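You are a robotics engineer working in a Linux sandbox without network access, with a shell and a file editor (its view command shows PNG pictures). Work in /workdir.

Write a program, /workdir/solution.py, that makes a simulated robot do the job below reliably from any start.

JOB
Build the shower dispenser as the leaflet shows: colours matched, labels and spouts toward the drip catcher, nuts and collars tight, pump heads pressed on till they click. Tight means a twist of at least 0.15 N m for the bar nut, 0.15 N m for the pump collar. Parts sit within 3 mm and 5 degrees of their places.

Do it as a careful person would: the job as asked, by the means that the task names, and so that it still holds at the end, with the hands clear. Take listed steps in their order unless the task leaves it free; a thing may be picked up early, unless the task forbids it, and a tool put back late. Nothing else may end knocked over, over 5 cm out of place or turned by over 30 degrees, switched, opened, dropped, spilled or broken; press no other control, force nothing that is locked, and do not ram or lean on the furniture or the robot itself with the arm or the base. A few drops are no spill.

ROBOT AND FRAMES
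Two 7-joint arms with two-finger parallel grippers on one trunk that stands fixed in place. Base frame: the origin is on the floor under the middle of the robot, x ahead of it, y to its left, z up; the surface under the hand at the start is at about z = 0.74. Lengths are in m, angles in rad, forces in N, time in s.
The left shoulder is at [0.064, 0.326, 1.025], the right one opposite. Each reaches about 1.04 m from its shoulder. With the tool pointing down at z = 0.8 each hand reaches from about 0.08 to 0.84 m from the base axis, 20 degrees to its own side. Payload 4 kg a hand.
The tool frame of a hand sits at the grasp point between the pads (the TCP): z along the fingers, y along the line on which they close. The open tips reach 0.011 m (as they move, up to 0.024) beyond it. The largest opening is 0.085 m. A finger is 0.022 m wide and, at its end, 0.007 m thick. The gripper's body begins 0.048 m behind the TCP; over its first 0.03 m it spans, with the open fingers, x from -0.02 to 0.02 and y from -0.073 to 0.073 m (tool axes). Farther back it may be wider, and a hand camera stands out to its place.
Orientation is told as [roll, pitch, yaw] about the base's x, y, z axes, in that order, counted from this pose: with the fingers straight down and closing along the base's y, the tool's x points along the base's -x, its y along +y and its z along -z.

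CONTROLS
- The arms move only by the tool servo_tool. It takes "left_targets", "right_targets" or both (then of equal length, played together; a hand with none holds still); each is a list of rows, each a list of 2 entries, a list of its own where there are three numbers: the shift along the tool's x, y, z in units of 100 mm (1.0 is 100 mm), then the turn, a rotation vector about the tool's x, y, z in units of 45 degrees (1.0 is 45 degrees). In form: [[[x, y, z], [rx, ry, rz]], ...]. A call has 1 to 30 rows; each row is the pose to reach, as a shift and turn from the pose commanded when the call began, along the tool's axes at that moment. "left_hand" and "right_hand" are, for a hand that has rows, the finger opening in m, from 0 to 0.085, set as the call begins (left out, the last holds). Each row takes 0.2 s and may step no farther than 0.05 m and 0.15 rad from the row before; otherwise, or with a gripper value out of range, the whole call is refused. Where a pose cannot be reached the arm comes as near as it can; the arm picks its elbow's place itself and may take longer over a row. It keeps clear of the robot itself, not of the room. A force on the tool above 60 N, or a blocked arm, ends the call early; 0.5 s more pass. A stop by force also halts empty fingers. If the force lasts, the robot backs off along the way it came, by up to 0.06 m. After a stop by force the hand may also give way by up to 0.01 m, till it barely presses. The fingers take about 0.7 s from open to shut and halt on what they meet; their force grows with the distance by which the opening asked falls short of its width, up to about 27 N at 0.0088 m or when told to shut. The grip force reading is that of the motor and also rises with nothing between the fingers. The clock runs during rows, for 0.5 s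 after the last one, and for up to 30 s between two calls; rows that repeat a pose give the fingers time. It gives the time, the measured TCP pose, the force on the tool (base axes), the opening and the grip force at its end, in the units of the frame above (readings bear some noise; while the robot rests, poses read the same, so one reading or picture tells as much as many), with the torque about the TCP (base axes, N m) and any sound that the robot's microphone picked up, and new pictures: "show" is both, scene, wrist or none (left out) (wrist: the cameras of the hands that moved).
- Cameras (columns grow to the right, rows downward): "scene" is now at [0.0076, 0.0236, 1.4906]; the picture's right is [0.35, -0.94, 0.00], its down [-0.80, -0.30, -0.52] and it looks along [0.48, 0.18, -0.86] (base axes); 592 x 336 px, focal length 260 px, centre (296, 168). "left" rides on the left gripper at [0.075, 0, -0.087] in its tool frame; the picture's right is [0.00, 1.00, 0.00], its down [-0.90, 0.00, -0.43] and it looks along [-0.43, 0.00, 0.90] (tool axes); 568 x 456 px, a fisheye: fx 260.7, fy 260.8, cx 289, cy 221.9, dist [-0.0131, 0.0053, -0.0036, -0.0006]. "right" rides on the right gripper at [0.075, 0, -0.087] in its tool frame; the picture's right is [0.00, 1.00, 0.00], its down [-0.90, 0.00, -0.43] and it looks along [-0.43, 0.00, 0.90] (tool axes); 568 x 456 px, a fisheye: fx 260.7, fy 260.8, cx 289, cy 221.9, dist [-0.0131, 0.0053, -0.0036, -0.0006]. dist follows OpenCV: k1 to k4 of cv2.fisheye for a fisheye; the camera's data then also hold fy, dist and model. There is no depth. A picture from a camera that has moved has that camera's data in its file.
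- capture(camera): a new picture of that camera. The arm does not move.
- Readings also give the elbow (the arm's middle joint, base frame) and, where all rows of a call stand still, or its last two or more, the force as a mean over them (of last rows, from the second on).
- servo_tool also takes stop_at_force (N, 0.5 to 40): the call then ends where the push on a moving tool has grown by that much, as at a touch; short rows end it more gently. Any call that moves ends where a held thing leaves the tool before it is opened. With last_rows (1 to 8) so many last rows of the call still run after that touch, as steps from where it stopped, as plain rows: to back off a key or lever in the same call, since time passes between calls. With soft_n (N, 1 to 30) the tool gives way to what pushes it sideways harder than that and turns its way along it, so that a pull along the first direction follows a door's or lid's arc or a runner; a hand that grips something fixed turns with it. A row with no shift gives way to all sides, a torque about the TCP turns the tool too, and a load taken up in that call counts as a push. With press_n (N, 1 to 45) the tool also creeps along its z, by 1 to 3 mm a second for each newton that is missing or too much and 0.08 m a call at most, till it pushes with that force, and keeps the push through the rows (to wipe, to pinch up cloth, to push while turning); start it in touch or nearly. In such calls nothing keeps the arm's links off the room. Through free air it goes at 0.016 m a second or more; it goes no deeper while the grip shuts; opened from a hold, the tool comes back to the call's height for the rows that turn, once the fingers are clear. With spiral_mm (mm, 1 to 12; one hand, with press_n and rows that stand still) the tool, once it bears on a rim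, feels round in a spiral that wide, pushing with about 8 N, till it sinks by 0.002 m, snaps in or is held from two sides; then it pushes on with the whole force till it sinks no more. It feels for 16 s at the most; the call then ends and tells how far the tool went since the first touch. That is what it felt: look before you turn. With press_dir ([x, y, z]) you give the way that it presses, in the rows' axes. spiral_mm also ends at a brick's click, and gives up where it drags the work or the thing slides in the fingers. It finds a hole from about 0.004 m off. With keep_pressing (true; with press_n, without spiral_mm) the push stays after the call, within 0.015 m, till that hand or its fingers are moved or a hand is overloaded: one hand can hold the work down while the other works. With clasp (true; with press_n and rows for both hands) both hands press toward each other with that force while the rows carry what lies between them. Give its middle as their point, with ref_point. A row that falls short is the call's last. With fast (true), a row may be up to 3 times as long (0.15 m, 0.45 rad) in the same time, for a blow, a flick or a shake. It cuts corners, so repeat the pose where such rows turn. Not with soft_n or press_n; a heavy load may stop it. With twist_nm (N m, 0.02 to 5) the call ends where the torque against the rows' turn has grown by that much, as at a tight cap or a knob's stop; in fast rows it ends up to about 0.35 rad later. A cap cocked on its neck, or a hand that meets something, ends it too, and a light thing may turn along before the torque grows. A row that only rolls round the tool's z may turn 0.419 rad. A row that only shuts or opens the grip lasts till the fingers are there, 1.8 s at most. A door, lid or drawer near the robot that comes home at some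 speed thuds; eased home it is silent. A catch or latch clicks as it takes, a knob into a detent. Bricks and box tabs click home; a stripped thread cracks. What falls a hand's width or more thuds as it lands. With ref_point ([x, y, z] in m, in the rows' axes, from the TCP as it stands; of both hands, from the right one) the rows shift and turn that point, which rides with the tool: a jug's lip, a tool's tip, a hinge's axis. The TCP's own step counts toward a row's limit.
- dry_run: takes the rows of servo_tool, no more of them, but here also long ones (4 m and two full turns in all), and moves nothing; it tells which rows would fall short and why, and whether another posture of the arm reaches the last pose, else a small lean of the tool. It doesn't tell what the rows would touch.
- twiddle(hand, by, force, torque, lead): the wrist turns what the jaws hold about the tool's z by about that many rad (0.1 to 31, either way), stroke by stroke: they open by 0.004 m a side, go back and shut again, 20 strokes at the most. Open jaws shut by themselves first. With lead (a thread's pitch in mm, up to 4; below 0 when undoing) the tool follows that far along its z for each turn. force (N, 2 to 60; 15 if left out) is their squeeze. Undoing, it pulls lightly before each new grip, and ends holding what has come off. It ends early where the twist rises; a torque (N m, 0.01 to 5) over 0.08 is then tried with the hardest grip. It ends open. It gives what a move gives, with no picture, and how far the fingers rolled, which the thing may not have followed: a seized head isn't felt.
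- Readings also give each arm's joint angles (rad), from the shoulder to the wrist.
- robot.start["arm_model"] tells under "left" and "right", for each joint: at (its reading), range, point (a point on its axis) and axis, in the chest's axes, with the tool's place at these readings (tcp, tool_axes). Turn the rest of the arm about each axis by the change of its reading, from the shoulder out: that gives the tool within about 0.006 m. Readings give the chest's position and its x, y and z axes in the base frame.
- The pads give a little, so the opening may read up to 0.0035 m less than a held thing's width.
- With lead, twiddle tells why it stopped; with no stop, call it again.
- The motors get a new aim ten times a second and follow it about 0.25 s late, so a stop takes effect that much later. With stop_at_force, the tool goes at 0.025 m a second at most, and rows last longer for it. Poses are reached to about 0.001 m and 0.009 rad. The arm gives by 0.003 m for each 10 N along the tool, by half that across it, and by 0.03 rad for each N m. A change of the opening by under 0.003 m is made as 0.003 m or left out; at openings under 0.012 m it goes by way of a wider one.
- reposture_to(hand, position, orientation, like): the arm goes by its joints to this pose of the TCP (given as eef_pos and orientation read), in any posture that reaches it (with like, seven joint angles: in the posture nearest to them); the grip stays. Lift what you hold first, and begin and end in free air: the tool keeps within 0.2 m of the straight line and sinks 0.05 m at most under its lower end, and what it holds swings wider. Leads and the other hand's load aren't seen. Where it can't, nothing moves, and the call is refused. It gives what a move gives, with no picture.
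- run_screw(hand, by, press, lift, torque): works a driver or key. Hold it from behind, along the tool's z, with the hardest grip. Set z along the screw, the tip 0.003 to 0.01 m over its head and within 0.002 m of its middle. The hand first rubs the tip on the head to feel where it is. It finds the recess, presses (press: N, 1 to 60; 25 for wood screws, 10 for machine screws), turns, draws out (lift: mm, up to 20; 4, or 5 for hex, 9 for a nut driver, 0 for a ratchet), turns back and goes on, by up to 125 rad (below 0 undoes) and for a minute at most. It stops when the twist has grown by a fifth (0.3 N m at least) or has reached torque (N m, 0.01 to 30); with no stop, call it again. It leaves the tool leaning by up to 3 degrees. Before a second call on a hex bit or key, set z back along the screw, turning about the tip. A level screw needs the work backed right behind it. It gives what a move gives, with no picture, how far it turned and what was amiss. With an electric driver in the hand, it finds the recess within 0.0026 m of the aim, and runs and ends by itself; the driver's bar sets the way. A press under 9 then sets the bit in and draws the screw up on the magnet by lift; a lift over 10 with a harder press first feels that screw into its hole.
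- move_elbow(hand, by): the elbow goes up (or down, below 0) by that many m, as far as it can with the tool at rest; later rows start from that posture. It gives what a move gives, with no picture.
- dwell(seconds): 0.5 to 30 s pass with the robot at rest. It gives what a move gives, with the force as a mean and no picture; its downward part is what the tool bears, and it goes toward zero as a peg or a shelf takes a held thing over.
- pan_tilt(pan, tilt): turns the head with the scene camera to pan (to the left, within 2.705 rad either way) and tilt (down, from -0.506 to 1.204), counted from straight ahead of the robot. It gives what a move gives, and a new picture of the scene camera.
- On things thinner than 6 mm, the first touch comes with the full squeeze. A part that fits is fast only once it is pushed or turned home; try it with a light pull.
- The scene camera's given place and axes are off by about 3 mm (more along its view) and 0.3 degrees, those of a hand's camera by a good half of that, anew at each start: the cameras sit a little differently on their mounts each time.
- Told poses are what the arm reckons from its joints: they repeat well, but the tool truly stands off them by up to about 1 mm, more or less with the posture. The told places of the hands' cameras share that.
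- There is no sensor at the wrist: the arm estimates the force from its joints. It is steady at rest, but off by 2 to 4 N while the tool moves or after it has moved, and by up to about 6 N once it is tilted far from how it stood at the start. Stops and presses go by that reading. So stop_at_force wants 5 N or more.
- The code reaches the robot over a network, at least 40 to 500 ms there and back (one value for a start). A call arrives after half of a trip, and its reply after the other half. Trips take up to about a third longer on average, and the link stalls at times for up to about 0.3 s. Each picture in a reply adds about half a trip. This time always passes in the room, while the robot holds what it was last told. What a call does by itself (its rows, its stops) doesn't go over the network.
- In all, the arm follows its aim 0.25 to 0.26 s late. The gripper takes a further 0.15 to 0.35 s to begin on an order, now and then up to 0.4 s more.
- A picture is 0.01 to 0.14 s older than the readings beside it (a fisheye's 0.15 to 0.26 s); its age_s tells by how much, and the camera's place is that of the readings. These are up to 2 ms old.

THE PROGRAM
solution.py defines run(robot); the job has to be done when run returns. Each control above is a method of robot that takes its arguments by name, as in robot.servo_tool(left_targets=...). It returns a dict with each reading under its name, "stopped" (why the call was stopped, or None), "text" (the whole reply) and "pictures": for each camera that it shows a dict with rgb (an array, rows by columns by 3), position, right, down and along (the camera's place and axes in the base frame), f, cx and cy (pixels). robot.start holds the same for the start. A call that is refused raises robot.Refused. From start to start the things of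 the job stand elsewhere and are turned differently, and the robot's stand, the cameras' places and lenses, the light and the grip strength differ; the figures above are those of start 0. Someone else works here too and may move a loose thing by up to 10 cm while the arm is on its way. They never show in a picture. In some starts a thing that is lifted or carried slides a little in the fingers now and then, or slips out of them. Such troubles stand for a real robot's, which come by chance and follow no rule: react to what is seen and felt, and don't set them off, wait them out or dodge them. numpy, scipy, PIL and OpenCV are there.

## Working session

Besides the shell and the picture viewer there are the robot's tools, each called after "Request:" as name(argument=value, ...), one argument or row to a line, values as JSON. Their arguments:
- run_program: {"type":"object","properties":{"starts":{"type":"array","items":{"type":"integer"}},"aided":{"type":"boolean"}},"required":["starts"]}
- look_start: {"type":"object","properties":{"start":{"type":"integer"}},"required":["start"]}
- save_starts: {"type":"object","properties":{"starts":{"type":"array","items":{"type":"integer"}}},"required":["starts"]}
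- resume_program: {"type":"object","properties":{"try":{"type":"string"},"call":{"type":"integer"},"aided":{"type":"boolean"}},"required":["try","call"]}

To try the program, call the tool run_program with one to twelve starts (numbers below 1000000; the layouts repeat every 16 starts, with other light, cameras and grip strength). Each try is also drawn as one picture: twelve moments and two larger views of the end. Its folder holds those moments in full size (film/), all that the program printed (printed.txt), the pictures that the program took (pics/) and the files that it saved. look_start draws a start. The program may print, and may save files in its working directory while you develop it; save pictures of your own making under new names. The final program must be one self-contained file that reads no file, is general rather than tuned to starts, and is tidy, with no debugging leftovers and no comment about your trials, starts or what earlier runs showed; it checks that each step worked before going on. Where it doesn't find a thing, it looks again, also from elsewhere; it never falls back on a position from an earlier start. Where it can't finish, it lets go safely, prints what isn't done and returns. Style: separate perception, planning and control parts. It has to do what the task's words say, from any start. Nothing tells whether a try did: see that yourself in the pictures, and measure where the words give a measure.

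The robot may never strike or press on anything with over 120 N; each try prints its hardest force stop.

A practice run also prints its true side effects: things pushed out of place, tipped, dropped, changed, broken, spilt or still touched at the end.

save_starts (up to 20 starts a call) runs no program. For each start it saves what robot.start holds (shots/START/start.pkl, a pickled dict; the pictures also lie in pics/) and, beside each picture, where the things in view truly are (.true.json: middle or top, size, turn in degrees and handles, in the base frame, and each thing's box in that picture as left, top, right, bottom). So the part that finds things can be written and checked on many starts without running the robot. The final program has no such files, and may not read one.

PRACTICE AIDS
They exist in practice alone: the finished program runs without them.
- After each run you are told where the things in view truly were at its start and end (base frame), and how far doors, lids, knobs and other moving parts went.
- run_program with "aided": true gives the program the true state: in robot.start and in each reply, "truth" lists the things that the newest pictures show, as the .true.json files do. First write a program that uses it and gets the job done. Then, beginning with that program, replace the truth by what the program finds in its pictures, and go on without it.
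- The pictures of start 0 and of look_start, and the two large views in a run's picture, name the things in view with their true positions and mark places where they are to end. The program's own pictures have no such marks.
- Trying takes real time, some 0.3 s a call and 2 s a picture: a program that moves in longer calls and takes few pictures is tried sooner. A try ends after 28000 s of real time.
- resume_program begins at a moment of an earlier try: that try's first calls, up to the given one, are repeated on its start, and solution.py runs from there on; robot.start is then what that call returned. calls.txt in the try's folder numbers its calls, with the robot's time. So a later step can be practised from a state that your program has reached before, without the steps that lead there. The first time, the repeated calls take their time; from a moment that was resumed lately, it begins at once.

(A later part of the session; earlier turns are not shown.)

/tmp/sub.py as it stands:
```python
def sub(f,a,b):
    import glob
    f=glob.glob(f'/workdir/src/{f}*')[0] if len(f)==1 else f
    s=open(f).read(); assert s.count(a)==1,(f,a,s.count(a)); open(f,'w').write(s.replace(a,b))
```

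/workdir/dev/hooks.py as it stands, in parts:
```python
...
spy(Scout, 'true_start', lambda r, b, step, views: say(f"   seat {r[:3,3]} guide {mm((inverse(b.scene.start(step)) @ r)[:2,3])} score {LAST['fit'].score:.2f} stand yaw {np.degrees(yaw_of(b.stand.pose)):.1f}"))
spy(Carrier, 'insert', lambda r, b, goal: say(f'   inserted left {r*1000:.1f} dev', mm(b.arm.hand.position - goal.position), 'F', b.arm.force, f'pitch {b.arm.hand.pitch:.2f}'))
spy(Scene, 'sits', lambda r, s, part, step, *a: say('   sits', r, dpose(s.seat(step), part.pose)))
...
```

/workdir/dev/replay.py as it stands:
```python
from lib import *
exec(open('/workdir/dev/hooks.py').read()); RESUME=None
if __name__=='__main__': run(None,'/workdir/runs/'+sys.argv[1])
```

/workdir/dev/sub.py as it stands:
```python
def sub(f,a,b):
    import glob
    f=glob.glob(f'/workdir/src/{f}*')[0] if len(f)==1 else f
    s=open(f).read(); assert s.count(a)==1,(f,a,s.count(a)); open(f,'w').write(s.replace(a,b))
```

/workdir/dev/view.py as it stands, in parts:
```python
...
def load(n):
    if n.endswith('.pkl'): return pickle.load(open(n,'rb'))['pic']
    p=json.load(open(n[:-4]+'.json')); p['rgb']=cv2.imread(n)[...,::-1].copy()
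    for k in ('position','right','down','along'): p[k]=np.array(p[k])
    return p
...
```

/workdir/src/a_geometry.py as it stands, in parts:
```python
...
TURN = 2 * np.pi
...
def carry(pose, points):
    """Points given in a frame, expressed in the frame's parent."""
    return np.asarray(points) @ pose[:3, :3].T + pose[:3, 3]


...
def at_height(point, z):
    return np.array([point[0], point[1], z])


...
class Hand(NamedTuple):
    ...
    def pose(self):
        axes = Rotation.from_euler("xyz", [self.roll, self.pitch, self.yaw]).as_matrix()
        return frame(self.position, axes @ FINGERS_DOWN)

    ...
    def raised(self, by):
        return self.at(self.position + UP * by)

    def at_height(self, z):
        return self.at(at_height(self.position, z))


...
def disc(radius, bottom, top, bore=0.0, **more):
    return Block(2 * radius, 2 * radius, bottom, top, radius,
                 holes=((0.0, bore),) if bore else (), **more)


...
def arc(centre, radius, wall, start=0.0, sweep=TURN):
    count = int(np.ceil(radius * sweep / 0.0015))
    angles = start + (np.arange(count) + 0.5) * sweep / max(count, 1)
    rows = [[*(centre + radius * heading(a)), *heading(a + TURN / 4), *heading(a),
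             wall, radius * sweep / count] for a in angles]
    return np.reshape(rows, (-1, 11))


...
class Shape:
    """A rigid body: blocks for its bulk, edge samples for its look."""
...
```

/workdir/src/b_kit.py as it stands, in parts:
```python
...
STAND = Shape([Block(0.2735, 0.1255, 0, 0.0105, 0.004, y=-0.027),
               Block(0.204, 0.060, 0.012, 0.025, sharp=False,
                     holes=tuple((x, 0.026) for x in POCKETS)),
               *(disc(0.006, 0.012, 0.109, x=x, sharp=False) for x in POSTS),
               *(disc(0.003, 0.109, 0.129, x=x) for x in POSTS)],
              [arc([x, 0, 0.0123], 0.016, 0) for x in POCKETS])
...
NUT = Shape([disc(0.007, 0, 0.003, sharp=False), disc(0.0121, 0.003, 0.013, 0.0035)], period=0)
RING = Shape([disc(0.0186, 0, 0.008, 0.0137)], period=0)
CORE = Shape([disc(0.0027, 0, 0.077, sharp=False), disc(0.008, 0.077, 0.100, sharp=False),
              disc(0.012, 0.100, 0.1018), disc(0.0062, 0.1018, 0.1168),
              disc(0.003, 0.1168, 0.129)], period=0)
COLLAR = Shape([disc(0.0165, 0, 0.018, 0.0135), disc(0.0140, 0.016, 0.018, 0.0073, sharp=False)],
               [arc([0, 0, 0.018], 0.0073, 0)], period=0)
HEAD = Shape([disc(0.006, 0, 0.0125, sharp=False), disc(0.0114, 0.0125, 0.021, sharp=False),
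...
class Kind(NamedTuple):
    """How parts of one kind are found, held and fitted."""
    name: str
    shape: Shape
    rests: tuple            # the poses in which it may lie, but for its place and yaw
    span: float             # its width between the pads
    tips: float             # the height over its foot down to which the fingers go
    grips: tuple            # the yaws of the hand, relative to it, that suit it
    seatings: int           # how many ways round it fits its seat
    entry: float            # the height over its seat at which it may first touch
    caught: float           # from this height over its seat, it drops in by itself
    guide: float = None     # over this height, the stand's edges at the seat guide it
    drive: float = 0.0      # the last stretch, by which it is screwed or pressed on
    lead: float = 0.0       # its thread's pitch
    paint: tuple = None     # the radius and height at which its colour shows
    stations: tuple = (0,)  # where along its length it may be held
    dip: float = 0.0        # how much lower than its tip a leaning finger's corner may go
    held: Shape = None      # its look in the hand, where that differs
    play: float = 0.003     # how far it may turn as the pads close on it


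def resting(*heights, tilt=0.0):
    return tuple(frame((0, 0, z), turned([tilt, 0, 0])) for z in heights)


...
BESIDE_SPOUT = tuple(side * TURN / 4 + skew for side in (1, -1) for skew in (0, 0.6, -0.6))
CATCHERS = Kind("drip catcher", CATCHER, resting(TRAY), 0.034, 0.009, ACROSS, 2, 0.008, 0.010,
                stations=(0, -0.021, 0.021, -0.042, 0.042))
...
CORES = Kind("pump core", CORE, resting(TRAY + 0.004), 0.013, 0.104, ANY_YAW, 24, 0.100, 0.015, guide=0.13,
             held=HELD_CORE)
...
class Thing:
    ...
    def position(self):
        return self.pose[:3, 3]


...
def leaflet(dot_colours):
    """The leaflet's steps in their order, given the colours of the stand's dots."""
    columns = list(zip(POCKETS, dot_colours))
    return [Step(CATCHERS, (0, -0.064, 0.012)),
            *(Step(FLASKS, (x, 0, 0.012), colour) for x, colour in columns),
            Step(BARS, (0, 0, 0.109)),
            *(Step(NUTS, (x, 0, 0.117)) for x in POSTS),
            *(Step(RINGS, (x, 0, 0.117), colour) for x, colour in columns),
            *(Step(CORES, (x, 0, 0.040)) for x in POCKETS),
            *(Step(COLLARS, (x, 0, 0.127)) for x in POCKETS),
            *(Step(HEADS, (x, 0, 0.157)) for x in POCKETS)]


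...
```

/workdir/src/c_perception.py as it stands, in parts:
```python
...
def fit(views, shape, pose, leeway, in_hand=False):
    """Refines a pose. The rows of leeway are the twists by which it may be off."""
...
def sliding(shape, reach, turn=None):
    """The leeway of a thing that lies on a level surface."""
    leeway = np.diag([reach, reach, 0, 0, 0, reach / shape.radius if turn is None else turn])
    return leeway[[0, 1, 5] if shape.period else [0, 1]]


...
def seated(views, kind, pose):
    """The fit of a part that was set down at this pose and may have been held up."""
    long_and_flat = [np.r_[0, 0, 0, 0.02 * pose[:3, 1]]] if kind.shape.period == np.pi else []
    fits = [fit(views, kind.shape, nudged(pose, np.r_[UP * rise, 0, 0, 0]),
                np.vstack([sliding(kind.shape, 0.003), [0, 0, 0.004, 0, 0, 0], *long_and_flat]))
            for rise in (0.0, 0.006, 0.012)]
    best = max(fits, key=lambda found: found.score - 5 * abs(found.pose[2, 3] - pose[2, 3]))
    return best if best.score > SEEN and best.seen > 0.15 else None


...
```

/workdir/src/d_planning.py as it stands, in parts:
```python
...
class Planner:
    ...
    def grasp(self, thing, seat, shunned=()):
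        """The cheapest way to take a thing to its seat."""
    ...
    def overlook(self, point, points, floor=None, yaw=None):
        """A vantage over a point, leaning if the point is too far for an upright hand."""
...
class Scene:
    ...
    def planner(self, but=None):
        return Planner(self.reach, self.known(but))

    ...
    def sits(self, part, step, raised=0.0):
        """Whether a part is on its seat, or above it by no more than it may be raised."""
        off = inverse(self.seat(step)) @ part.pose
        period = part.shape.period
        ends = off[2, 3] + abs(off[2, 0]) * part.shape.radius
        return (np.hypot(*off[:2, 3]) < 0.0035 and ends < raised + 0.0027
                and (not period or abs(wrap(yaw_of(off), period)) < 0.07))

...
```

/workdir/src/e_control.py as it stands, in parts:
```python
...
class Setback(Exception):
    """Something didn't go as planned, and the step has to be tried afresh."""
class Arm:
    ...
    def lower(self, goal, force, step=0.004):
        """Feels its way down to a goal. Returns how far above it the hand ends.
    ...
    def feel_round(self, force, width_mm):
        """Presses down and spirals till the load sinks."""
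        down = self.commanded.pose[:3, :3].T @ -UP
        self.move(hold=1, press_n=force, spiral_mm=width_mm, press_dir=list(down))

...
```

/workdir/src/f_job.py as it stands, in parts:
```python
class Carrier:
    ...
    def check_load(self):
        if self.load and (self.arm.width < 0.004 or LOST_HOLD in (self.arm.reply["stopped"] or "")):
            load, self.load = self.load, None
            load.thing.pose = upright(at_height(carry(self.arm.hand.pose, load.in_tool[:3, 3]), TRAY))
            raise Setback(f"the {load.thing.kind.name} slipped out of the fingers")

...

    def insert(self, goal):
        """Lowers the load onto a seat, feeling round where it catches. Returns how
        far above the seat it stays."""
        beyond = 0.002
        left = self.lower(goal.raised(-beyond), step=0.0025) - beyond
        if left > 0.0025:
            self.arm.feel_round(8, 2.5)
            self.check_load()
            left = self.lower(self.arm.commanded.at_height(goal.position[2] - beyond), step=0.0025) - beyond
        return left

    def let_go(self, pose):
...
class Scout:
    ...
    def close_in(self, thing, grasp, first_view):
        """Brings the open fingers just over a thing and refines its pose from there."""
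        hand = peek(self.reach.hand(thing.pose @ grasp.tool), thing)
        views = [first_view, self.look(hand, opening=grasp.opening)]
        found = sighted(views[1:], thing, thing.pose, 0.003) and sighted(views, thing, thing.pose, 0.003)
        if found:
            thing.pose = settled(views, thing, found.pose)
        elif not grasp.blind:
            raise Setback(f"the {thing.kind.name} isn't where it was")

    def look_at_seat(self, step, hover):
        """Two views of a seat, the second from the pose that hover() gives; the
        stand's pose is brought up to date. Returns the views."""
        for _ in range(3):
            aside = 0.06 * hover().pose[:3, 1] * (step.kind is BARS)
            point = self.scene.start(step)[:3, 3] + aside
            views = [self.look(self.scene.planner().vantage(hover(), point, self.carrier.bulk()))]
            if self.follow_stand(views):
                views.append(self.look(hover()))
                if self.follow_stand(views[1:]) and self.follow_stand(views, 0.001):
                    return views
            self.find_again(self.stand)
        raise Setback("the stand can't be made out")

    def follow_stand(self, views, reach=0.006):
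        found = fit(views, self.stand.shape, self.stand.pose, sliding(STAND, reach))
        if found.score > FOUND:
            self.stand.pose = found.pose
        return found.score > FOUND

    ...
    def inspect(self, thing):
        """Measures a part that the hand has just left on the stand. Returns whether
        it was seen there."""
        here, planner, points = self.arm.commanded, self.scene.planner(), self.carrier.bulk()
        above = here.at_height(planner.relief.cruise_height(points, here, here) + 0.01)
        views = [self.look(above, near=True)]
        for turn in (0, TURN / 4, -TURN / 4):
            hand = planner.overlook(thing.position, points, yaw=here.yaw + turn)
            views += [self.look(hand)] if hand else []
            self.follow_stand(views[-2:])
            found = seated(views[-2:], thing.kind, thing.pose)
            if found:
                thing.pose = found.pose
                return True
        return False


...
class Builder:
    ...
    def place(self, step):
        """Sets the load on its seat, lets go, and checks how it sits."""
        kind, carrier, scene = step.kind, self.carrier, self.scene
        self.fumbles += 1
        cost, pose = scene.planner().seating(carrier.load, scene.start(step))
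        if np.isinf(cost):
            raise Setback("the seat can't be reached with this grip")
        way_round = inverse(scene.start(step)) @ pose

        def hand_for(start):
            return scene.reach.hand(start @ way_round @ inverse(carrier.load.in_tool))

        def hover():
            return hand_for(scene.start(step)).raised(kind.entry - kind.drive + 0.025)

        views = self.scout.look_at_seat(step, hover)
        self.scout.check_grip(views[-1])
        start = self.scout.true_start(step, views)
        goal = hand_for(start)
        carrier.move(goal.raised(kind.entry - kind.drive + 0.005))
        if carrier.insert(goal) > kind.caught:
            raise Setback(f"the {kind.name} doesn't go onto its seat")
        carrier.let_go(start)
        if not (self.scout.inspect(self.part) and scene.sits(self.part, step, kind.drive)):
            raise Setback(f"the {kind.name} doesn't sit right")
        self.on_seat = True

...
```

View /tmp/a.png

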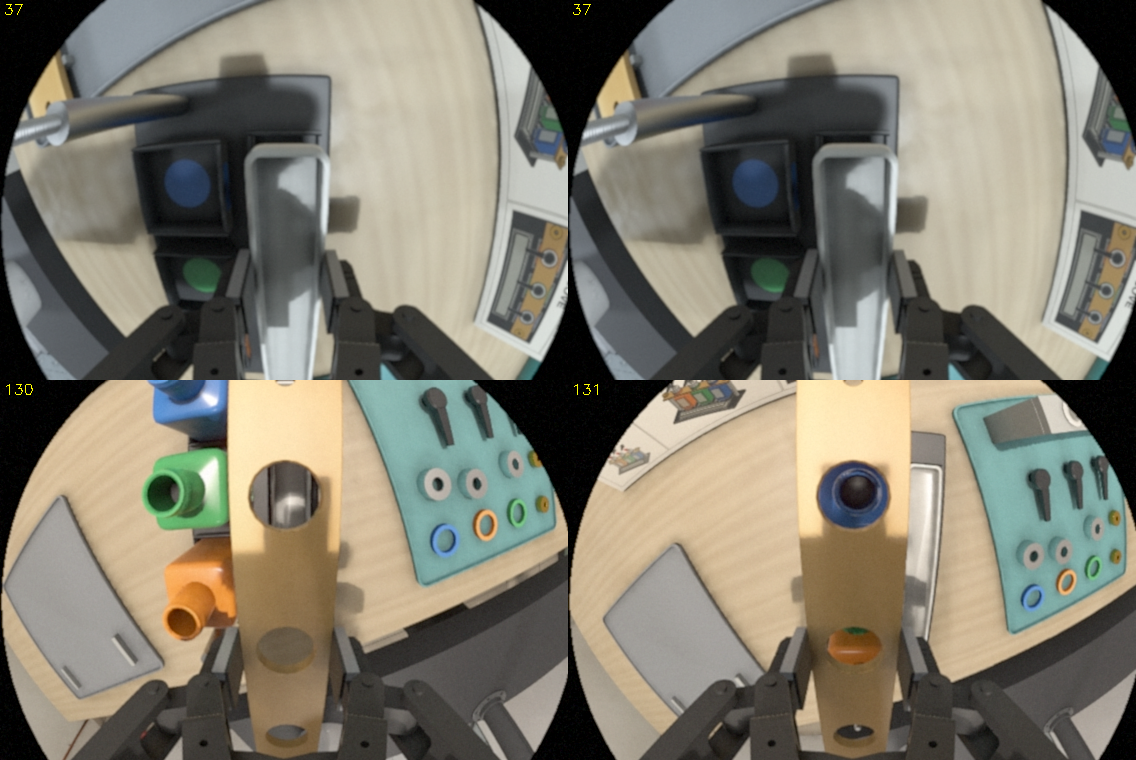

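```bash
cd /workdir; cat > /tmp/e4.py <<'E'
from sub import sub
sub('b','RING = Shape([disc(0.0186, 0, 0.008, 0.0137)]','RING = Shape([disc(0.0185, 0, 0.008, 0.0135)]')
sub('b','disc(0.012, 0.100, 0.1018), disc(0.0062, 0.1018, 0.1168),','disc(0.0125, 0.100, 0.1018), disc(0.0063, 0.1018, 0.1168),')
sub('b','''COLLAR = Shape([disc(0.0165, 0, 0.018, 0.0135), disc(0.0140, 0.016, 0.018, 0.0073, sharp=False)],
               [arc([0, 0, 0.018], 0.0073, 0)], period=0)''','''COLLAR = Shape([disc(0.0166, 0, 0.018, 0.0074, sharp=False)],
               [arc([0, 0, 0.018], 0.0166, 0.018), arc([0, 0, 0.018], 0.0074, 0)], period=0)''')
sub('b','ACROSS, 2, 0.008, 0.010,','ACROSS, 2, 0.008, 0.0025,')
sub('b','(0, -0.064, 0.012)','(0, -0.0633, 0.012)')
sub('b','''    play: float = 0.003     # how far it may turn as the pads close on it
''','''    play: float = 0.003     # how far it may turn as the pads close on it

    @property
    def long(self):
        return self.shape.period == np.pi
''')
sub('c','''    long_and_flat = [np.r_[0, 0, 0, 0.02 * pose[:3, 1]]] if kind.shape.period == np.pi else []
''','''    tilts = [np.r_[0, 0, 0, 0.1 * pose[:3, 0]], np.r_[0, 0, 0, 0.02 * pose[:3, 1]]] if kind.long else []
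''')
sub('c','*long_and_flat]))','*tilts]))')
sub('d','''        period = part.shape.period
        ends = off[2, 3] + abs(off[2, 0]) * part.shape.radius
        return (np.hypot(*off[:2, 3]) < 0.0035 and ends < raised + 0.0027
''','''        period, hull = part.shape.period, part.shape.hull
        rise = (carry(off, hull) - hull)[:, 2].max()
        return (np.hypot(*off[:2, 3]) < 0.0035 and rise < raised + 0.0033
''')
sub('f','''    def insert(self, goal):
        """Lowers the load onto a seat, feeling round where it catches. Returns how
        far above the seat it stays."""
        beyond = 0.002
        left = self.lower(goal.raised(-beyond), step=0.0025) - beyond
        if left > 0.0025:
            self.arm.feel_round(8, 2.5)
            self.check_load()
            left = self.lower(self.arm.commanded.at_height(goal.position[2] - beyond), step=0.0025) - beyond
        return left
''','''    def insert(self, goal):
        """Lowers the load onto a seat, feeling round where it is held up."""
        kind, floor = self.load.thing.kind, goal.position[2] - 0.002
        if self.lower(goal.at_height(floor), step=0.0025) - 0.002 > kind.caught:
            self.arm.feel_round(8, 2.5)
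            self.check_load()
            if self.lower(self.arm.commanded.at_height(floor), step=0.0025) - 0.002 > kind.caught:
                raise Setback(f"the {kind.name} doesn't go onto its seat")
''')
sub('f','''        if carrier.insert(goal) > kind.caught:
            raise Setback(f"the {kind.name} doesn't go onto its seat")
''','''        carrier.insert(goal)
''')
sub('f','''        elif not grasp.blind:
''','''        elif not grasp.blind and thing.kind is not CORES:   # a shaded core melts into its rack
''')
sub('f','''self.follow_stand(views[1:]) and self.follow_stand(views, 0.001):''','''self.follow_stand(views[1:]) and self.follow_stand(views):''')
sub('f','''    def follow_stand(self, views, reach=0.006):
        found = fit(views, self.stand.shape, self.stand.pose, sliding(STAND, reach))
''','''    def follow_stand(self, views):
        """Refines the stand's pose; it counts as pushed only where that fits clearly better."""
        firm, pushed = (fit(views, self.stand.shape, self.stand.pose, sliding(STAND, reach))
                        for reach in (0.0005, 0.006))
        found = pushed if pushed.score > firm.score + 0.05 else firm
''')
sub('f','''        for turn in (0, TURN / 4, -TURN / 4):
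            hand = planner.overlook(thing.position, points, yaw=here.yaw + turn)
''','''        aside = -0.06 * self.stand.pose[:3, 1] * thing.kind.long
        for turn in (0, TURN / 4, -TURN / 4):
            hand = planner.overlook(thing.position + aside, points, yaw=here.yaw + turn)
''')
sub('/workdir/dev/hooks.py',"inserted left {r*1000:.1f} dev","inserted dev")
E
dev/py /tmp/e4.py; dev/build; cat /tmp/t17.py | head -40
```

```text
from lib import *
D=pickle.load(open('dev/inhand.pkl','rb')); rng=np.random.default_rng(0)
def vw(d): return View(dict(d['pic'],rgb=cv2.imdecode(d['pic']['png'],1)),d['mount'],d['h'],d['w'])
for name,kind in KINDS.items():
    if len(sys.argv)>1 and name not in sys.argv[1].split(','): continue
    R=[]; t0=time.time()
    for d in D:
        if d['kind']!=name or d['tag']!='grip' or (d['s'],d['n']) in ((40,38),(40,253),(38,436),(39,467)): continue
        v=vw(d); pose=d['h']@d['in_tool']; A=d['h'][:3,:3].T; row=[]
        for k in range(2):
            a=rng.uniform(0,TURN); r=rng.uniform(.003,.009)*k; st=nudged(pose,np.array([r*np.cos(a),0,r*np.sin(a),rng.uniform(-.1,.1)*k,0,0])@gripped(pose,d['h'],1,1,0))
            f=grip_seen(v,kind,st)
            row+=[f.score*10,*mm(A@(f.pose[:3,3]-pose[:3,3])),np.degrees(A@turn_of(f.pose[:3,:3]@pose[:3,:3].T))[1]]
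        R.append(row)
        if max(abs(row[1]),abs(row[6]))>2.2 or max(abs(row[3]),abs(row[8]))>3: print('   ',name,d['s'],d['n'],np.round(row,1))
    R=np.array(R); print(name,len(R),'median',np.median(R,0).round(1),'sd',R.std(0).round(1),round((time.time()-t0)/len(R)/2,1))
```

Request:
run_program(
  starts=[52,53,54,55,56,57,58,59,60,61,62,66],
  aided=true,
)

```text
start 52: the program ran to its end; ended at 1823 s after 456 calls; force stops 0; side effects: none; picture: runs/024_start52/film.png
truly, at the start (base frame, m): dispenser stand middle [0.461, 0.215, 0.804], turned -91.0 degrees; drip catcher middle [0.415, 0.52, 0.753], turned -90.0 degrees; locking bar middle [0.34, 0.52, 0.76], turned -90.0 degrees; shampoo flask middle [0.505, 0.435, 0.808], turned -90.0 degrees; marker ring middle [0.328, -0.062, 0.748], turned -87.0 degrees; pump core middle [0.544, -0.011, 0.812], turned -87.0 degrees; conditioner flask middle [0.505, 0.605, 0.808], turned -90.0 degrees; marker ring middle [0.332, -0.127, 0.748], turned -87.0 degrees; pump core middle [0.548, -0.081, 0.812], turned -87.0 degrees; shower gel flask middle [0.505, 0.52, 0.808], turned -90.0 degrees; marker ring middle [0.325, 0.003, 0.748], turned -87.0 degrees; pump core middle [0.551, -0.151, 0.812], turned -87.0 degrees; bar nut middle [0.335, -0.19, 0.75], turned -87.0 degrees; bar nut middle [0.4, -0.187, 0.75], turned -87.0 degrees; pump collar middle [0.39, 0.006, 0.753], turned -87.0 degrees; pump head middle [0.459, -0.023, 0.755], turned -87.0 degrees
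truly, at the end (base frame, m): dispenser stand middle [0.461, 0.215, 0.804], turned -91.0 degrees; drip catcher middle [0.425, 0.216, 0.761], turned 89.0 degrees; locking bar middle [0.488, 0.215, 0.853], turned 89.0 degrees; shampoo flask middle [0.49, 0.286, 0.816], turned -91.0 degrees; marker ring middle [0.49, 0.286, 0.861], turned -99.0 degrees; pump core middle [0.489, 0.214, 0.844], turned -58.0 degrees; conditioner flask middle [0.488, 0.214, 0.816], turned -90.0 degrees; marker ring middle [0.488, 0.214, 0.861], turned -61.0 degrees; pump core middle [0.49, 0.286, 0.844], turned -46.0 degrees; shower gel flask middle [0.488, 0.142, 0.816], turned -91.0 degrees; marker ring middle [0.488, 0.142, 0.861], turned -101.0 degrees; pump core middle [0.487, 0.141, 0.844], turned -75.0 degrees; bar nut middle [0.49, 0.336, 0.863], turned 13.0 degrees; bar nut middle [0.486, 0.092, 0.863], turned -113.0 degrees; pump collar middle [0.488, 0.214, 0.876], turned -62.0 degrees; pump head middle [0.468, 0.141, 0.909], turned -91.0 degrees

start 53: the program ran to its end; ended at 1872 s after 504 calls; force stops 0; side effects: none; picture: runs/024_start53/film.png
truly, at the start (base frame, m): dispenser stand middle [0.463, 0.141, 0.804], turned -153.0 degrees; drip catcher middle [0.468, 0.455, 0.753], turned -90.0 degrees; locking bar middle [0.393, 0.455, 0.76], turned -90.0 degrees; shampoo flask middle [0.559, 0.371, 0.808], turned -90.0 degrees; marker ring middle [0.377, -0.12, 0.748], turned -90.0 degrees; pump core middle [0.595, -0.08, 0.812], turned -90.0 degrees; conditioner flask middle [0.558, 0.541, 0.808], turned -90.0 degrees; marker ring middle [0.377, -0.185, 0.748], turned -90.0 degrees; pump core middle [0.595, -0.15, 0.812], turned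 -90.0 degrees; shower gel flask middle [0.558, 0.456, 0.808], turned -90.0 degrees; marker ring middle [0.377, -0.055, 0.748], turned -90.0 degrees; pump core middle [0.595, -0.22, 0.812], turned -90.0 degrees; bar nut middle [0.377, -0.248, 0.75], turned -90.0 degrees; bar nut middle [0.442, -0.248, 0.75], turned -90.0 degrees; pump collar middle [0.442, -0.055, 0.753], turned -90.0 degrees; pump head middle [0.51, -0.088, 0.755], turned -90.0 degrees
truly, at the end (base frame, m): dispenser stand middle [0.463, 0.141, 0.804], turned -154.0 degrees; drip catcher middle [0.447, 0.174, 0.761], turned -154.0 degrees; locking bar middle [0.476, 0.117, 0.853], turned -154.0 degrees; shampoo flask middle [0.54, 0.148, 0.816], turned -152.0 degrees; marker ring middle [0.54, 0.149, 0.861], turned -49.0 degrees; pump core middle [0.54, 0.148, 0.844], turned -78.0 degrees; conditioner flask middle [0.475, 0.117, 0.816], turned -153.0 degrees; marker ring middle [0.475, 0.117, 0.861], turned -79.0 degrees; pump core middle [0.476, 0.116, 0.844], turned -77.0 degrees; shower gel flask middle [0.411, 0.084, 0.816], turned -154.0 degrees; marker ring middle [0.411, 0.085, 0.861], turned -35.0 degrees; pump core middle [0.411, 0.084, 0.844], turned -78.0 degrees; bar nut middle [0.584, 0.171, 0.863], turned -55.0 degrees; bar nut middle [0.366, 0.062, 0.863], turned -52.0 degrees; pump collar middle [0.54, 0.148, 0.876], turned -38.0 degrees; pump head middle [0.467, 0.134, 0.909], turned -154.0 degrees

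start 54: the program ran to its end; ended at 2597 s after 644 calls; force stops 0; side effects: none; picture: runs/024_start54/film.png
truly, at the start (base frame, m): dispenser stand middle [0.484, 0.226, 0.804], turned 11.0 degrees; drip catcher middle [0.468, 0.542, 0.753], turned -86.0 degrees; locking bar middle [0.393, 0.537, 0.76], turned -86.0 degrees; shampoo flask middle [0.563, 0.464, 0.808], turned -86.0 degrees; marker ring middle [0.376, -0.073, 0.748], turned -87.0 degrees; pump core middle [0.591, -0.02, 0.812], turned -87.0 degrees; conditioner flask middle [0.551, 0.633, 0.808], turned -86.0 degrees; marker ring middle [0.38, -0.138, 0.748], turned -87.0 degrees; pump core middle [0.595, -0.09, 0.812], turned -87.0 degrees; shower gel flask middle [0.557, 0.549, 0.808], turned -86.0 degrees; marker ring middle [0.372, -0.008, 0.748], turned -87.0 degrees; pump core middle [0.599, -0.16, 0.812], turned -87.0 degrees; bar nut middle [0.383, -0.2, 0.75], turned -87.0 degrees; bar nut middle [0.448, -0.197, 0.75], turned -87.0 degrees; pump collar middle [0.437, -0.004, 0.753], turned -87.0 degrees; pump head middle [0.506, -0.033, 0.755], turned -87.0 degrees
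truly, at the end (base frame, m): dispenser stand middle [0.485, 0.225, 0.804], turned 10.0 degrees; drip catcher middle [0.492, 0.19, 0.761], turned -169.0 degrees; locking bar middle [0.481, 0.252, 0.853], turned -170.0 degrees; shampoo flask middle [0.41, 0.238, 0.816], turned 10.0 degrees; marker ring middle [0.41, 0.239, 0.861], turned -48.0 degrees; pump core middle [0.41, 0.238, 0.844], turned -80.0 degrees; conditioner flask middle [0.479, 0.252, 0.816], turned 10.0 degrees; marker ring middle [0.479, 0.253, 0.861], turned -49.0 degrees; pump core middle [0.479, 0.252, 0.844], turned -48.0 degrees; shower gel flask middle [0.551, 0.265, 0.816], turned 12.0 degrees; marker ring middle [0.551, 0.265, 0.861], turned -31.0 degrees; pump core middle [0.551, 0.265, 0.844], turned -48.0 degrees; bar nut middle [0.36, 0.23, 0.863], turned -69.0 degrees; bar nut middle [0.6, 0.274, 0.863], turned -21.0 degrees; pump collar middle [0.41, 0.238, 0.876], turned -74.0 degrees; pump head middle [0.506, -0.032, 0.754], turned -84.0 degrees
Stopped: the pump head isn't to be seen. Not done: pump head, pump head.

start 55: the program ran to its end; ended at 1765 s after 448 calls; force stops 0; side effects: none; picture: runs/024_start55/film.png
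truly, at the start (base frame, m): dispenser stand middle [0.436, 0.308, 0.804], turned -92.0 degrees; drip catcher middle [0.425, 0.651, 0.753], turned -89.0 degrees; locking bar middle [0.35, 0.649, 0.76], turned -89.0 degrees; shampoo flask middle [0.516, 0.568, 0.808], turned -89.0 degrees; marker ring middle [0.327, 0.03, 0.748], turned -90.0 degrees; pump core middle [0.545, 0.07, 0.812], turned -90.0 degrees; conditioner flask middle [0.513, 0.738, 0.808], turned -89.0 degrees; marker ring middle [0.327, -0.035, 0.748], turned -90.0 degrees; pump core middle [0.545, 0.0, 0.812], turned -90.0 degrees; shower gel flask middle [0.515, 0.653, 0.808], turned -89.0 degrees; marker ring middle [0.327, 0.095, 0.748], turned -90.0 degrees; pump core middle [0.545, -0.07, 0.812], turned -90.0 degrees; bar nut middle [0.327, -0.098, 0.75], turned -90.0 degrees; bar nut middle [0.392, -0.098, 0.75], turned -90.0 degrees; pump collar middle [0.392, 0.095, 0.753], turned -90.0 degrees; pump head middle [0.46, 0.062, 0.755], turned -90.0 degrees
truly, at the end (base frame, m): dispenser stand middle [0.436, 0.308, 0.804], turned -92.0 degrees; drip catcher middle [0.4, 0.31, 0.761], turned 88.0 degrees; locking bar middle [0.463, 0.307, 0.853], turned 88.0 degrees; shampoo flask middle [0.466, 0.379, 0.816], turned -91.0 degrees; marker ring middle [0.465, 0.379, 0.861], turned -93.0 degrees; pump core middle [0.466, 0.379, 0.844], turned -45.0 degrees; conditioner flask middle [0.463, 0.307, 0.816], turned -91.0 degrees; marker ring middle [0.463, 0.307, 0.861], turned -33.0 degrees; pump core middle [0.462, 0.306, 0.844], turned -60.0 degrees; shower gel flask middle [0.46, 0.235, 0.816], turned -91.0 degrees; marker ring middle [0.459, 0.235, 0.861], turned -93.0 degrees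; pump core middle [0.461, 0.235, 0.844], turned -61.0 degrees; bar nut middle [0.467, 0.429, 0.863], turned 9.0 degrees; bar nut middle [0.458, 0.185, 0.863], turned -126.0 degrees; pump collar middle [0.466, 0.379, 0.876], turned -81.0 degrees; pump head middle [0.447, 0.379, 0.909], turned -92.0 degrees

start 56: the program ran to its end; ended at 1750 s after 457 calls; force stops 0; side effects: none; picture: runs/024_start56/film.png
truly, at the start (base frame, m): dispenser stand middle [0.394, 0.202, 0.804], turned -169.0 degrees; drip catcher middle [0.367, 0.47, 0.753], turned -89.0 degrees; locking bar middle [0.292, 0.469, 0.76], turned -89.0 degrees; shampoo flask middle [0.459, 0.386, 0.808], turned -89.0 degrees; marker ring middle [0.281, -0.112, 0.748], turned -91.0 degrees; pump core middle [0.5, -0.076, 0.812], turned -91.0 degrees; conditioner flask middle [0.456, 0.556, 0.808], turned -89.0 degrees; marker ring middle [0.28, -0.177, 0.748], turned -91.0 degrees; pump core middle [0.498, -0.146, 0.812], turned -91.0 degrees; shower gel flask middle [0.457, 0.471, 0.808], turned -89.0 degrees; marker ring middle [0.282, -0.047, 0.748], turned -91.0 degrees; pump core middle [0.497, -0.216, 0.812], turned -91.0 degrees; bar nut middle [0.279, -0.24, 0.75], turned -91.0 degrees; bar nut middle [0.344, -0.241, 0.75], turned -91.0 degrees; pump collar middle [0.347, -0.048, 0.753], turned -91.0 degrees; pump head middle [0.414, -0.082, 0.755], turned -91.0 degrees
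truly, at the end (base frame, m): dispenser stand middle [0.393, 0.202, 0.804], turned -169.0 degrees; drip catcher middle [0.387, 0.238, 0.761], turned -169.0 degrees; locking bar middle [0.399, 0.176, 0.853], turned -169.0 degrees; shampoo flask middle [0.469, 0.189, 0.816], turned -168.0 degrees; marker ring middle [0.469, 0.189, 0.861], turned -67.0 degrees; pump core middle [0.47, 0.189, 0.844], turned -63.0 degrees; conditioner flask middle [0.398, 0.176, 0.816], turned -169.0 degrees; marker ring middle [0.398, 0.176, 0.861], turned -80.0 degrees; pump core middle [0.398, 0.175, 0.844], turned -64.0 degrees; shower gel flask middle [0.327, 0.163, 0.816], turned -168.0 degrees; marker ring middle [0.328, 0.163, 0.861], turned -20.0 degrees; pump core middle [0.327, 0.162, 0.844], turned -18.0 degrees; bar nut middle [0.278, 0.153, 0.863], turned -40.0 degrees; bar nut middle [0.518, 0.198, 0.863], turned -70.0 degrees; pump collar middle [0.469, 0.189, 0.876], turned -54.0 degrees; pump head middle [0.324, 0.182, 0.91], turned -169.0 degrees

start 57: the program ran to its end; ended at 1762 s after 481 calls; force stops 0; side effects: none; picture: runs/024_start57/film.png
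truly, at the start (base frame, m): dispenser stand middle [0.448, 0.266, 0.804], turned -128.0 degrees; drip catcher middle [0.415, 0.57, 0.753], turned -90.0 degrees; locking bar middle [0.34, 0.57, 0.76], turned -90.0 degrees; shampoo flask middle [0.505, 0.485, 0.808], turned -90.0 degrees; marker ring middle [0.327, -0.02, 0.748], turned -90.0 degrees; pump core middle [0.545, 0.02, 0.812], turned -90.0 degrees; conditioner flask middle [0.505, 0.655, 0.808], turned -90.0 degrees; marker ring middle [0.327, -0.085, 0.748], turned -90.0 degrees; pump core middle [0.545, -0.05, 0.812], turned -90.0 degrees; shower gel flask middle [0.505, 0.57, 0.808], turned -90.0 degrees; marker ring middle [0.327, 0.045, 0.748], turned -90.0 degrees; pump core middle [0.545, -0.12, 0.812], turned -90.0 degrees; bar nut middle [0.327, -0.148, 0.75], turned -90.0 degrees; bar nut middle [0.392, -0.148, 0.75], turned -90.0 degrees; pump collar middle [0.392, 0.045, 0.753], turned -90.0 degrees; pump head middle [0.46, 0.012, 0.755], turned -90.0 degrees
truly, at the end (base frame, m): dispenser stand middle [0.447, 0.266, 0.804], turned -128.0 degrees; drip catcher middle [0.418, 0.287, 0.761], turned -127.0 degrees; locking bar middle [0.47, 0.25, 0.853], turned -128.0 degrees; shampoo flask middle [0.513, 0.307, 0.816], turned -128.0 degrees; marker ring middle [0.512, 0.307, 0.861], turned -8.0 degrees; pump core middle [0.513, 0.307, 0.844], turned -67.0 degrees; conditioner flask middle [0.469, 0.25, 0.816], turned -128.0 degrees; marker ring middle [0.47, 0.25, 0.861], turned -67.0 degrees; pump core middle [0.47, 0.249, 0.844], turned -51.0 degrees; shower gel flask middle [0.425, 0.192, 0.816], turned -127.0 degrees; marker ring middle [0.425, 0.192, 0.861], turned -37.0 degrees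; pump core middle [0.426, 0.192, 0.844], turned -69.0 degrees; bar nut middle [0.543, 0.346, 0.863], turned -27.0 degrees; bar nut middle [0.394, 0.153, 0.863], turned -20.0 degrees; pump collar middle [0.513, 0.307, 0.876], turned -74.0 degrees; pump head middle [0.41, 0.204, 0.909], turned -128.0 degrees

start 58: the program ran to its end; ended at 2022 s after 538 calls; force stops 0; side effects: none; picture: runs/024_start58/film.png
truly, at the start (base frame, m): dispenser stand middle [0.451, 0.217, 0.804], turned -20.0 degrees; drip catcher middle [0.415, 0.52, 0.753], turned -90.0 degrees; locking bar middle [0.34, 0.52, 0.76], turned -90.0 degrees; shampoo flask middle [0.505, 0.435, 0.808], turned -90.0 degrees; marker ring middle [0.327, -0.07, 0.748], turned -90.0 degrees; pump core middle [0.545, -0.03, 0.812], turned -90.0 degrees; conditioner flask middle [0.505, 0.605, 0.808], turned -90.0 degrees; marker ring middle [0.327, -0.135, 0.748], turned -90.0 degrees; pump core middle [0.545, -0.1, 0.812], turned -90.0 degrees; shower gel flask middle [0.505, 0.52, 0.808], turned -90.0 degrees; marker ring middle [0.327, -0.005, 0.748], turned -90.0 degrees; pump core middle [0.545, -0.17, 0.812], turned -90.0 degrees; bar nut middle [0.327, -0.198, 0.75], turned -90.0 degrees; bar nut middle [0.392, -0.198, 0.75], turned -90.0 degrees; pump collar middle [0.392, -0.005, 0.753], turned -90.0 degrees; pump head middle [0.46, -0.038, 0.755], turned -90.0 degrees
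truly, at the end (base frame, m): dispenser stand middle [0.451, 0.217, 0.804], turned -20.0 degrees; drip catcher middle [0.438, 0.183, 0.761], turned 160.0 degrees; locking bar middle [0.459, 0.242, 0.853], turned 160.0 degrees; shampoo flask middle [0.392, 0.267, 0.816], turned -21.0 degrees; marker ring middle [0.392, 0.267, 0.861], turned -59.0 degrees; pump core middle [0.392, 0.266, 0.844], turned -67.0 degrees; conditioner flask middle [0.46, 0.242, 0.816], turned -19.0 degrees; marker ring middle [0.46, 0.242, 0.861], turned -35.0 degrees; pump core middle [0.46, 0.242, 0.844], turned -50.0 degrees; shower gel flask middle [0.527, 0.217, 0.816], turned -20.0 degrees; marker ring middle [0.527, 0.216, 0.861], turned -80.0 degrees; pump core middle [0.528, 0.216, 0.844], turned -62.0 degrees; bar nut middle [0.575, 0.2, 0.863], turned -66.0 degrees; bar nut middle [0.345, 0.283, 0.863], turned -99.0 degrees; pump collar middle [0.392, 0.267, 0.876], turned -41.0 degrees; pump head middle [0.46, -0.037, 0.755], turned -90.0 degrees
Stopped: the collar doesn't go onto its seat. Not done: collar, pump head, pump head, pump head.

start 59: the program ran to its end; ended at 1743 s after 433 calls; force stops 0; side effects: none; picture: runs/024_start59/film.png
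truly, at the start (base frame, m): dispenser stand middle [0.547, 0.277, 0.804], turned 12.0 degrees; drip catcher middle [0.517, 0.584, 0.753], turned -83.0 degrees; locking bar middle [0.442, 0.557, 0.76], turned -87.0 degrees; shampoo flask middle [0.611, 0.48, 0.808], turned -87.0 degrees; marker ring middle [0.427, -0.02, 0.748], turned -90.0 degrees; pump core middle [0.645, 0.02, 0.812], turned -90.0 degrees; conditioner flask middle [0.603, 0.65, 0.808], turned -87.0 degrees; marker ring middle [0.427, -0.085, 0.748], turned -90.0 degrees; pump core middle [0.645, -0.05, 0.812], turned -90.0 degrees; shower gel flask middle [0.607, 0.565, 0.808], turned -87.0 degrees; marker ring middle [0.427, 0.045, 0.748], turned -90.0 degrees; pump core middle [0.645, -0.12, 0.812], turned -90.0 degrees; bar nut middle [0.427, -0.148, 0.75], turned -90.0 degrees; bar nut middle [0.492, -0.148, 0.75], turned -90.0 degrees; pump collar middle [0.492, 0.045, 0.753], turned -90.0 degrees; pump head middle [0.56, 0.012, 0.755], turned -90.0 degrees
truly, at the end (base frame, m): dispenser stand middle [0.547, 0.277, 0.804], turned 12.0 degrees; drip catcher middle [0.554, 0.243, 0.761], turned -168.0 degrees; locking bar middle [0.542, 0.304, 0.853], turned -168.0 degrees; shampoo flask middle [0.472, 0.289, 0.816], turned 12.0 degrees; marker ring middle [0.472, 0.288, 0.861], turned -49.0 degrees; pump core middle [0.472, 0.289, 0.844], turned -63.0 degrees; conditioner flask middle [0.541, 0.303, 0.816], turned 14.0 degrees; marker ring middle [0.541, 0.304, 0.861], turned -49.0 degrees; pump core middle [0.542, 0.304, 0.844], turned -61.0 degrees; shower gel flask middle [0.612, 0.319, 0.816], turned 12.0 degrees; marker ring middle [0.612, 0.319, 0.861], turned -49.0 degrees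; pump core middle [0.612, 0.318, 0.844], turned -63.0 degrees; bar nut middle [0.422, 0.277, 0.863], turned -85.0 degrees; bar nut middle [0.661, 0.33, 0.863], turned -84.0 degrees; pump collar middle [0.472, 0.289, 0.876], turned -116.0 degrees; pump head middle [0.476, 0.27, 0.909], turned 12.0 degrees

start 60: the program ran to its end; ended at 864 s after 324 calls; force stops 0; side effects: none; picture: runs/024_start60/film.png
truly, at the start (base frame, m): dispenser stand middle [0.5, 0.219, 0.804], turned 83.0 degrees; drip catcher middle [0.419, 0.548, 0.753], turned -90.0 degrees; locking bar middle [0.344, 0.547, 0.76], turned -90.0 degrees; shampoo flask middle [0.509, 0.463, 0.808], turned -90.0 degrees; marker ring middle [0.335, -0.054, 0.748], turned -93.0 degrees; pump core middle [0.555, -0.025, 0.812], turned -93.0 degrees; conditioner flask middle [0.509, 0.633, 0.808], turned -90.0 degrees; marker ring middle [0.332, -0.119, 0.748], turned -93.0 degrees; pump core middle [0.551, -0.095, 0.812], turned -93.0 degrees; shower gel flask middle [0.509, 0.548, 0.808], turned -90.0 degrees; marker ring middle [0.338, 0.011, 0.748], turned -93.0 degrees; pump core middle [0.548, -0.164, 0.812], turned -93.0 degrees; bar nut middle [0.329, -0.182, 0.75], turned -93.0 degrees; bar nut middle [0.394, -0.185, 0.75], turned -93.0 degrees; pump collar middle [0.403, 0.008, 0.753], turned -93.0 degrees; pump head middle [0.469, -0.029, 0.755], turned -93.0 degrees
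truly, at the end (base frame, m): dispenser stand middle [0.5, 0.219, 0.804], turned 83.0 degrees; drip catcher middle [0.536, 0.215, 0.761], turned 83.0 degrees; locking bar middle [0.344, 0.547, 0.76], turned -90.0 degrees; shampoo flask middle [0.464, 0.151, 0.816], turned 83.0 degrees; marker ring middle [0.335, -0.054, 0.748], turned -93.0 degrees; pump core middle [0.555, -0.025, 0.812], turned -93.0 degrees; conditioner flask middle [0.474, 0.452, 0.772], turned -90.0 degrees; marker ring middle [0.332, -0.119, 0.748], turned -93.0 degrees; pump core middle [0.551, -0.095, 0.812], turned -93.0 degrees; shower gel flask middle [0.509, 0.548, 0.808], turned -90.0 degrees; marker ring middle [0.338, 0.011, 0.748], turned -93.0 degrees; pump core middle [0.548, -0.164, 0.812], turned -93.0 degrees; bar nut middle [0.329, -0.182, 0.75], turned -93.0 degrees; bar nut middle [0.394, -0.185, 0.75], turned -93.0 degrees; pump collar middle [0.403, 0.008, 0.753], turned -93.0 degrees; pump head middle [0.469, -0.029, 0.755], turned -93.0 degrees
Stopped: the flask isn't to be seen. Not done: green flask, blue flask, bar, nut, nut, orange ring, green ring, blue ring, pump core, pump core, pump core, collar, collar, collar, pump head, pump head, pump head.

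start 61: the program ran to its end; ended at 1959 s after 466 calls; force stops 0; side effects: none; picture: runs/024_start61/film.png
truly, at the start (base frame, m): dispenser stand middle [0.453, 0.206, 0.804], turned 87.0 degrees; drip catcher middle [0.415, 0.52, 0.753], turned -90.0 degrees; locking bar middle [0.34, 0.52, 0.76], turned -90.0 degrees; shampoo flask middle [0.505, 0.435, 0.808], turned -90.0 degrees; marker ring middle [0.327, -0.07, 0.748], turned -90.0 degrees; pump core middle [0.545, -0.03, 0.812], turned -90.0 degrees; conditioner flask middle [0.505, 0.605, 0.808], turned -90.0 degrees; marker ring middle [0.327, -0.135, 0.748], turned -90.0 degrees; pump core middle [0.545, -0.1, 0.812], turned -90.0 degrees; shower gel flask middle [0.505, 0.52, 0.808], turned -90.0 degrees; marker ring middle [0.327, -0.005, 0.748], turned -90.0 degrees; pump core middle [0.545, -0.17, 0.812], turned -90.0 degrees; bar nut middle [0.327, -0.198, 0.75], turned -90.0 degrees; bar nut middle [0.392, -0.198, 0.75], turned -90.0 degrees; pump collar middle [0.392, -0.005, 0.753], turned -90.0 degrees; pump head middle [0.46, -0.038, 0.755], turned -90.0 degrees
truly, at the end (base frame, m): dispenser stand middle [0.453, 0.206, 0.804], turned 87.0 degrees; drip catcher middle [0.488, 0.204, 0.761], turned 87.0 degrees; locking bar middle [0.426, 0.207, 0.853], turned 87.0 degrees; shampoo flask middle [0.423, 0.135, 0.816], turned 87.0 degrees; marker ring middle [0.423, 0.135, 0.861], turned -110.0 degrees; pump core middle [0.423, 0.135, 0.844], turned -93.0 degrees; conditioner flask middle [0.427, 0.207, 0.816], turned 87.0 degrees; marker ring middle [0.427, 0.206, 0.861], turned -78.0 degrees; pump core middle [0.426, 0.207, 0.844], turned -62.0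 degrees; shower gel flask middle [0.43, 0.279, 0.816], turned 88.0 degrees; marker ring middle [0.43, 0.279, 0.861], turned -94.0 degrees; pump core middle [0.43, 0.279, 0.844], turned -46.0 degrees; bar nut middle [0.432, 0.329, 0.863], turned -7.0 degrees; bar nut middle [0.42, 0.085, 0.863], turned -114.0 degrees; pump collar middle [0.423, 0.135, 0.876], turned -52.0 degrees; pump head middle [0.446, 0.206, 0.909], turned 87.0 degrees

start 62: the program ran to its end; ended at 1719 s after 457 calls; force stops 0; side effects: none; picture: runs/024_start62/film.png
truly, at the start (base frame, m): dispenser stand middle [0.349, 0.26, 0.804], turned -48.0 degrees; drip catcher middle [0.372, 0.569, 0.753], turned -88.0 degrees; locking bar middle [0.297, 0.566, 0.76], turned -88.0 degrees; shampoo flask middle [0.466, 0.488, 0.808], turned -88.0 degrees; marker ring middle [0.282, -0.013, 0.748], turned -92.0 degrees; pump core middle [0.502, 0.02, 0.812], turned -92.0 degrees; conditioner flask middle [0.459, 0.658, 0.808], turned -88.0 degrees; marker ring middle [0.28, -0.078, 0.748], turned -92.0 degrees; pump core middle [0.499, -0.05, 0.812], turned -92.0 degrees; shower gel flask middle [0.462, 0.573, 0.808], turned -88.0 degrees; marker ring middle [0.285, 0.052, 0.748], turned -92.0 degrees; pump core middle [0.497, -0.12, 0.812], turned -92.0 degrees; bar nut middle [0.278, -0.141, 0.75], turned -92.0 degrees; bar nut middle [0.343, -0.143, 0.75], turned -92.0 degrees; pump collar middle [0.35, 0.05, 0.753], turned -92.0 degrees; pump head middle [0.416, 0.015, 0.755], turned -92.0 degrees
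truly, at the end (base frame, m): dispenser stand middle [0.35, 0.26, 0.804], turned -48.0 degrees; drip catcher middle [0.323, 0.237, 0.761], turned 132.0 degrees; locking bar middle [0.369, 0.277, 0.853], turned 132.0 degrees; shampoo flask middle [0.322, 0.331, 0.816], turned -48.0 degrees; marker ring middle [0.322, 0.331, 0.861], turned -99.0 degrees; pump core middle [0.322, 0.331, 0.844], turned -60.0 degrees; conditioner flask middle [0.37, 0.278, 0.816], turned -46.0 degrees; marker ring middle [0.37, 0.279, 0.861], turned -49.0 degrees; pump core middle [0.418, 0.225, 0.844], turned -63.0 degrees; shower gel flask middle [0.418, 0.225, 0.816], turned -47.0 degrees; marker ring middle [0.418, 0.225, 0.861], turned -101.0 degrees; pump core middle [0.369, 0.278, 0.844], turned -47.0 degrees; bar nut middle [0.451, 0.188, 0.863], turned -53.0 degrees; bar nut middle [0.288, 0.369, 0.863], turned -56.0 degrees; pump collar middle [0.322, 0.331, 0.876], turned -72.0 degrees; pump head middle [0.403, 0.212, 0.909], turned -48.0 degrees

start 66: the program ran to its end; ended at 887 s after 305 calls; force stops 0; side effects: none; picture: runs/024_start66/film.png
truly, at the start (base frame, m): dispenser stand middle [0.507, 0.106, 0.804], turned -101.0 degrees; drip catcher middle [0.465, 0.42, 0.753], turned -90.0 degrees; locking bar middle [0.39, 0.42, 0.76], turned -90.0 degrees; shampoo flask middle [0.555, 0.335, 0.808], turned -90.0 degrees; marker ring middle [0.377, -0.17, 0.748], turned -90.0 degrees; pump core middle [0.595, -0.13, 0.812], turned -90.0 degrees; conditioner flask middle [0.555, 0.505, 0.808], turned -90.0 degrees; marker ring middle [0.377, -0.235, 0.748], turned -90.0 degrees; pump core middle [0.595, -0.2, 0.812], turned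 -90.0 degrees; shower gel flask middle [0.555, 0.42, 0.808], turned -90.0 degrees; marker ring middle [0.377, -0.105, 0.748], turned -90.0 degrees; pump core middle [0.595, -0.27, 0.812], turned -90.0 degrees; bar nut middle [0.377, -0.298, 0.75], turned -90.0 degrees; bar nut middle [0.442, -0.298, 0.75], turned -90.0 degrees; pump collar middle [0.442, -0.105, 0.753], turned -90.0 degrees; pump head middle [0.51, -0.138, 0.755], turned -90.0 degrees
truly, at the end (base frame, m): dispenser stand middle [0.507, 0.106, 0.804], turned -101.0 degrees; drip catcher middle [0.47, 0.112, 0.761], turned 79.0 degrees; locking bar middle [0.39, 0.42, 0.76], turned -90.0 degrees; shampoo flask middle [0.55, 0.261, 0.812], turned -91.0 degrees; marker ring middle [0.377, -0.17, 0.748], turned -90.0 degrees; pump core middle [0.595, -0.13, 0.812], turned -90.0 degrees; conditioner flask middle [0.555, 0.505, 0.808], turned -90.0 degrees; marker ring middle [0.377, -0.235, 0.748], turned -90.0 degrees; pump core middle [0.595, -0.2, 0.812], turned -90.0 degrees; shower gel flask middle [0.555, 0.42, 0.808], turned -90.0 degrees; marker ring middle [0.377, -0.105, 0.748], turned -90.0 degrees; pump core middle [0.595, -0.27, 0.812], turned -90.0 degrees; bar nut middle [0.377, -0.298, 0.75], turned -90.0 degrees; bar nut middle [0.442, -0.298, 0.75], turned -90.0 degrees; pump collar middle [0.442, -0.105, 0.753], turned -90.0 degrees; pump head middle [0.51, -0.138, 0.755], turned -90.0 degrees
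Stopped: the flask isn't to be seen. Not done: orange flask, green flask, blue flask, bar, nut, nut, orange ring, green ring, blue ring, pump core, pump core, pump core, collar, collar, collar, pump head, pump head, pump head.
```

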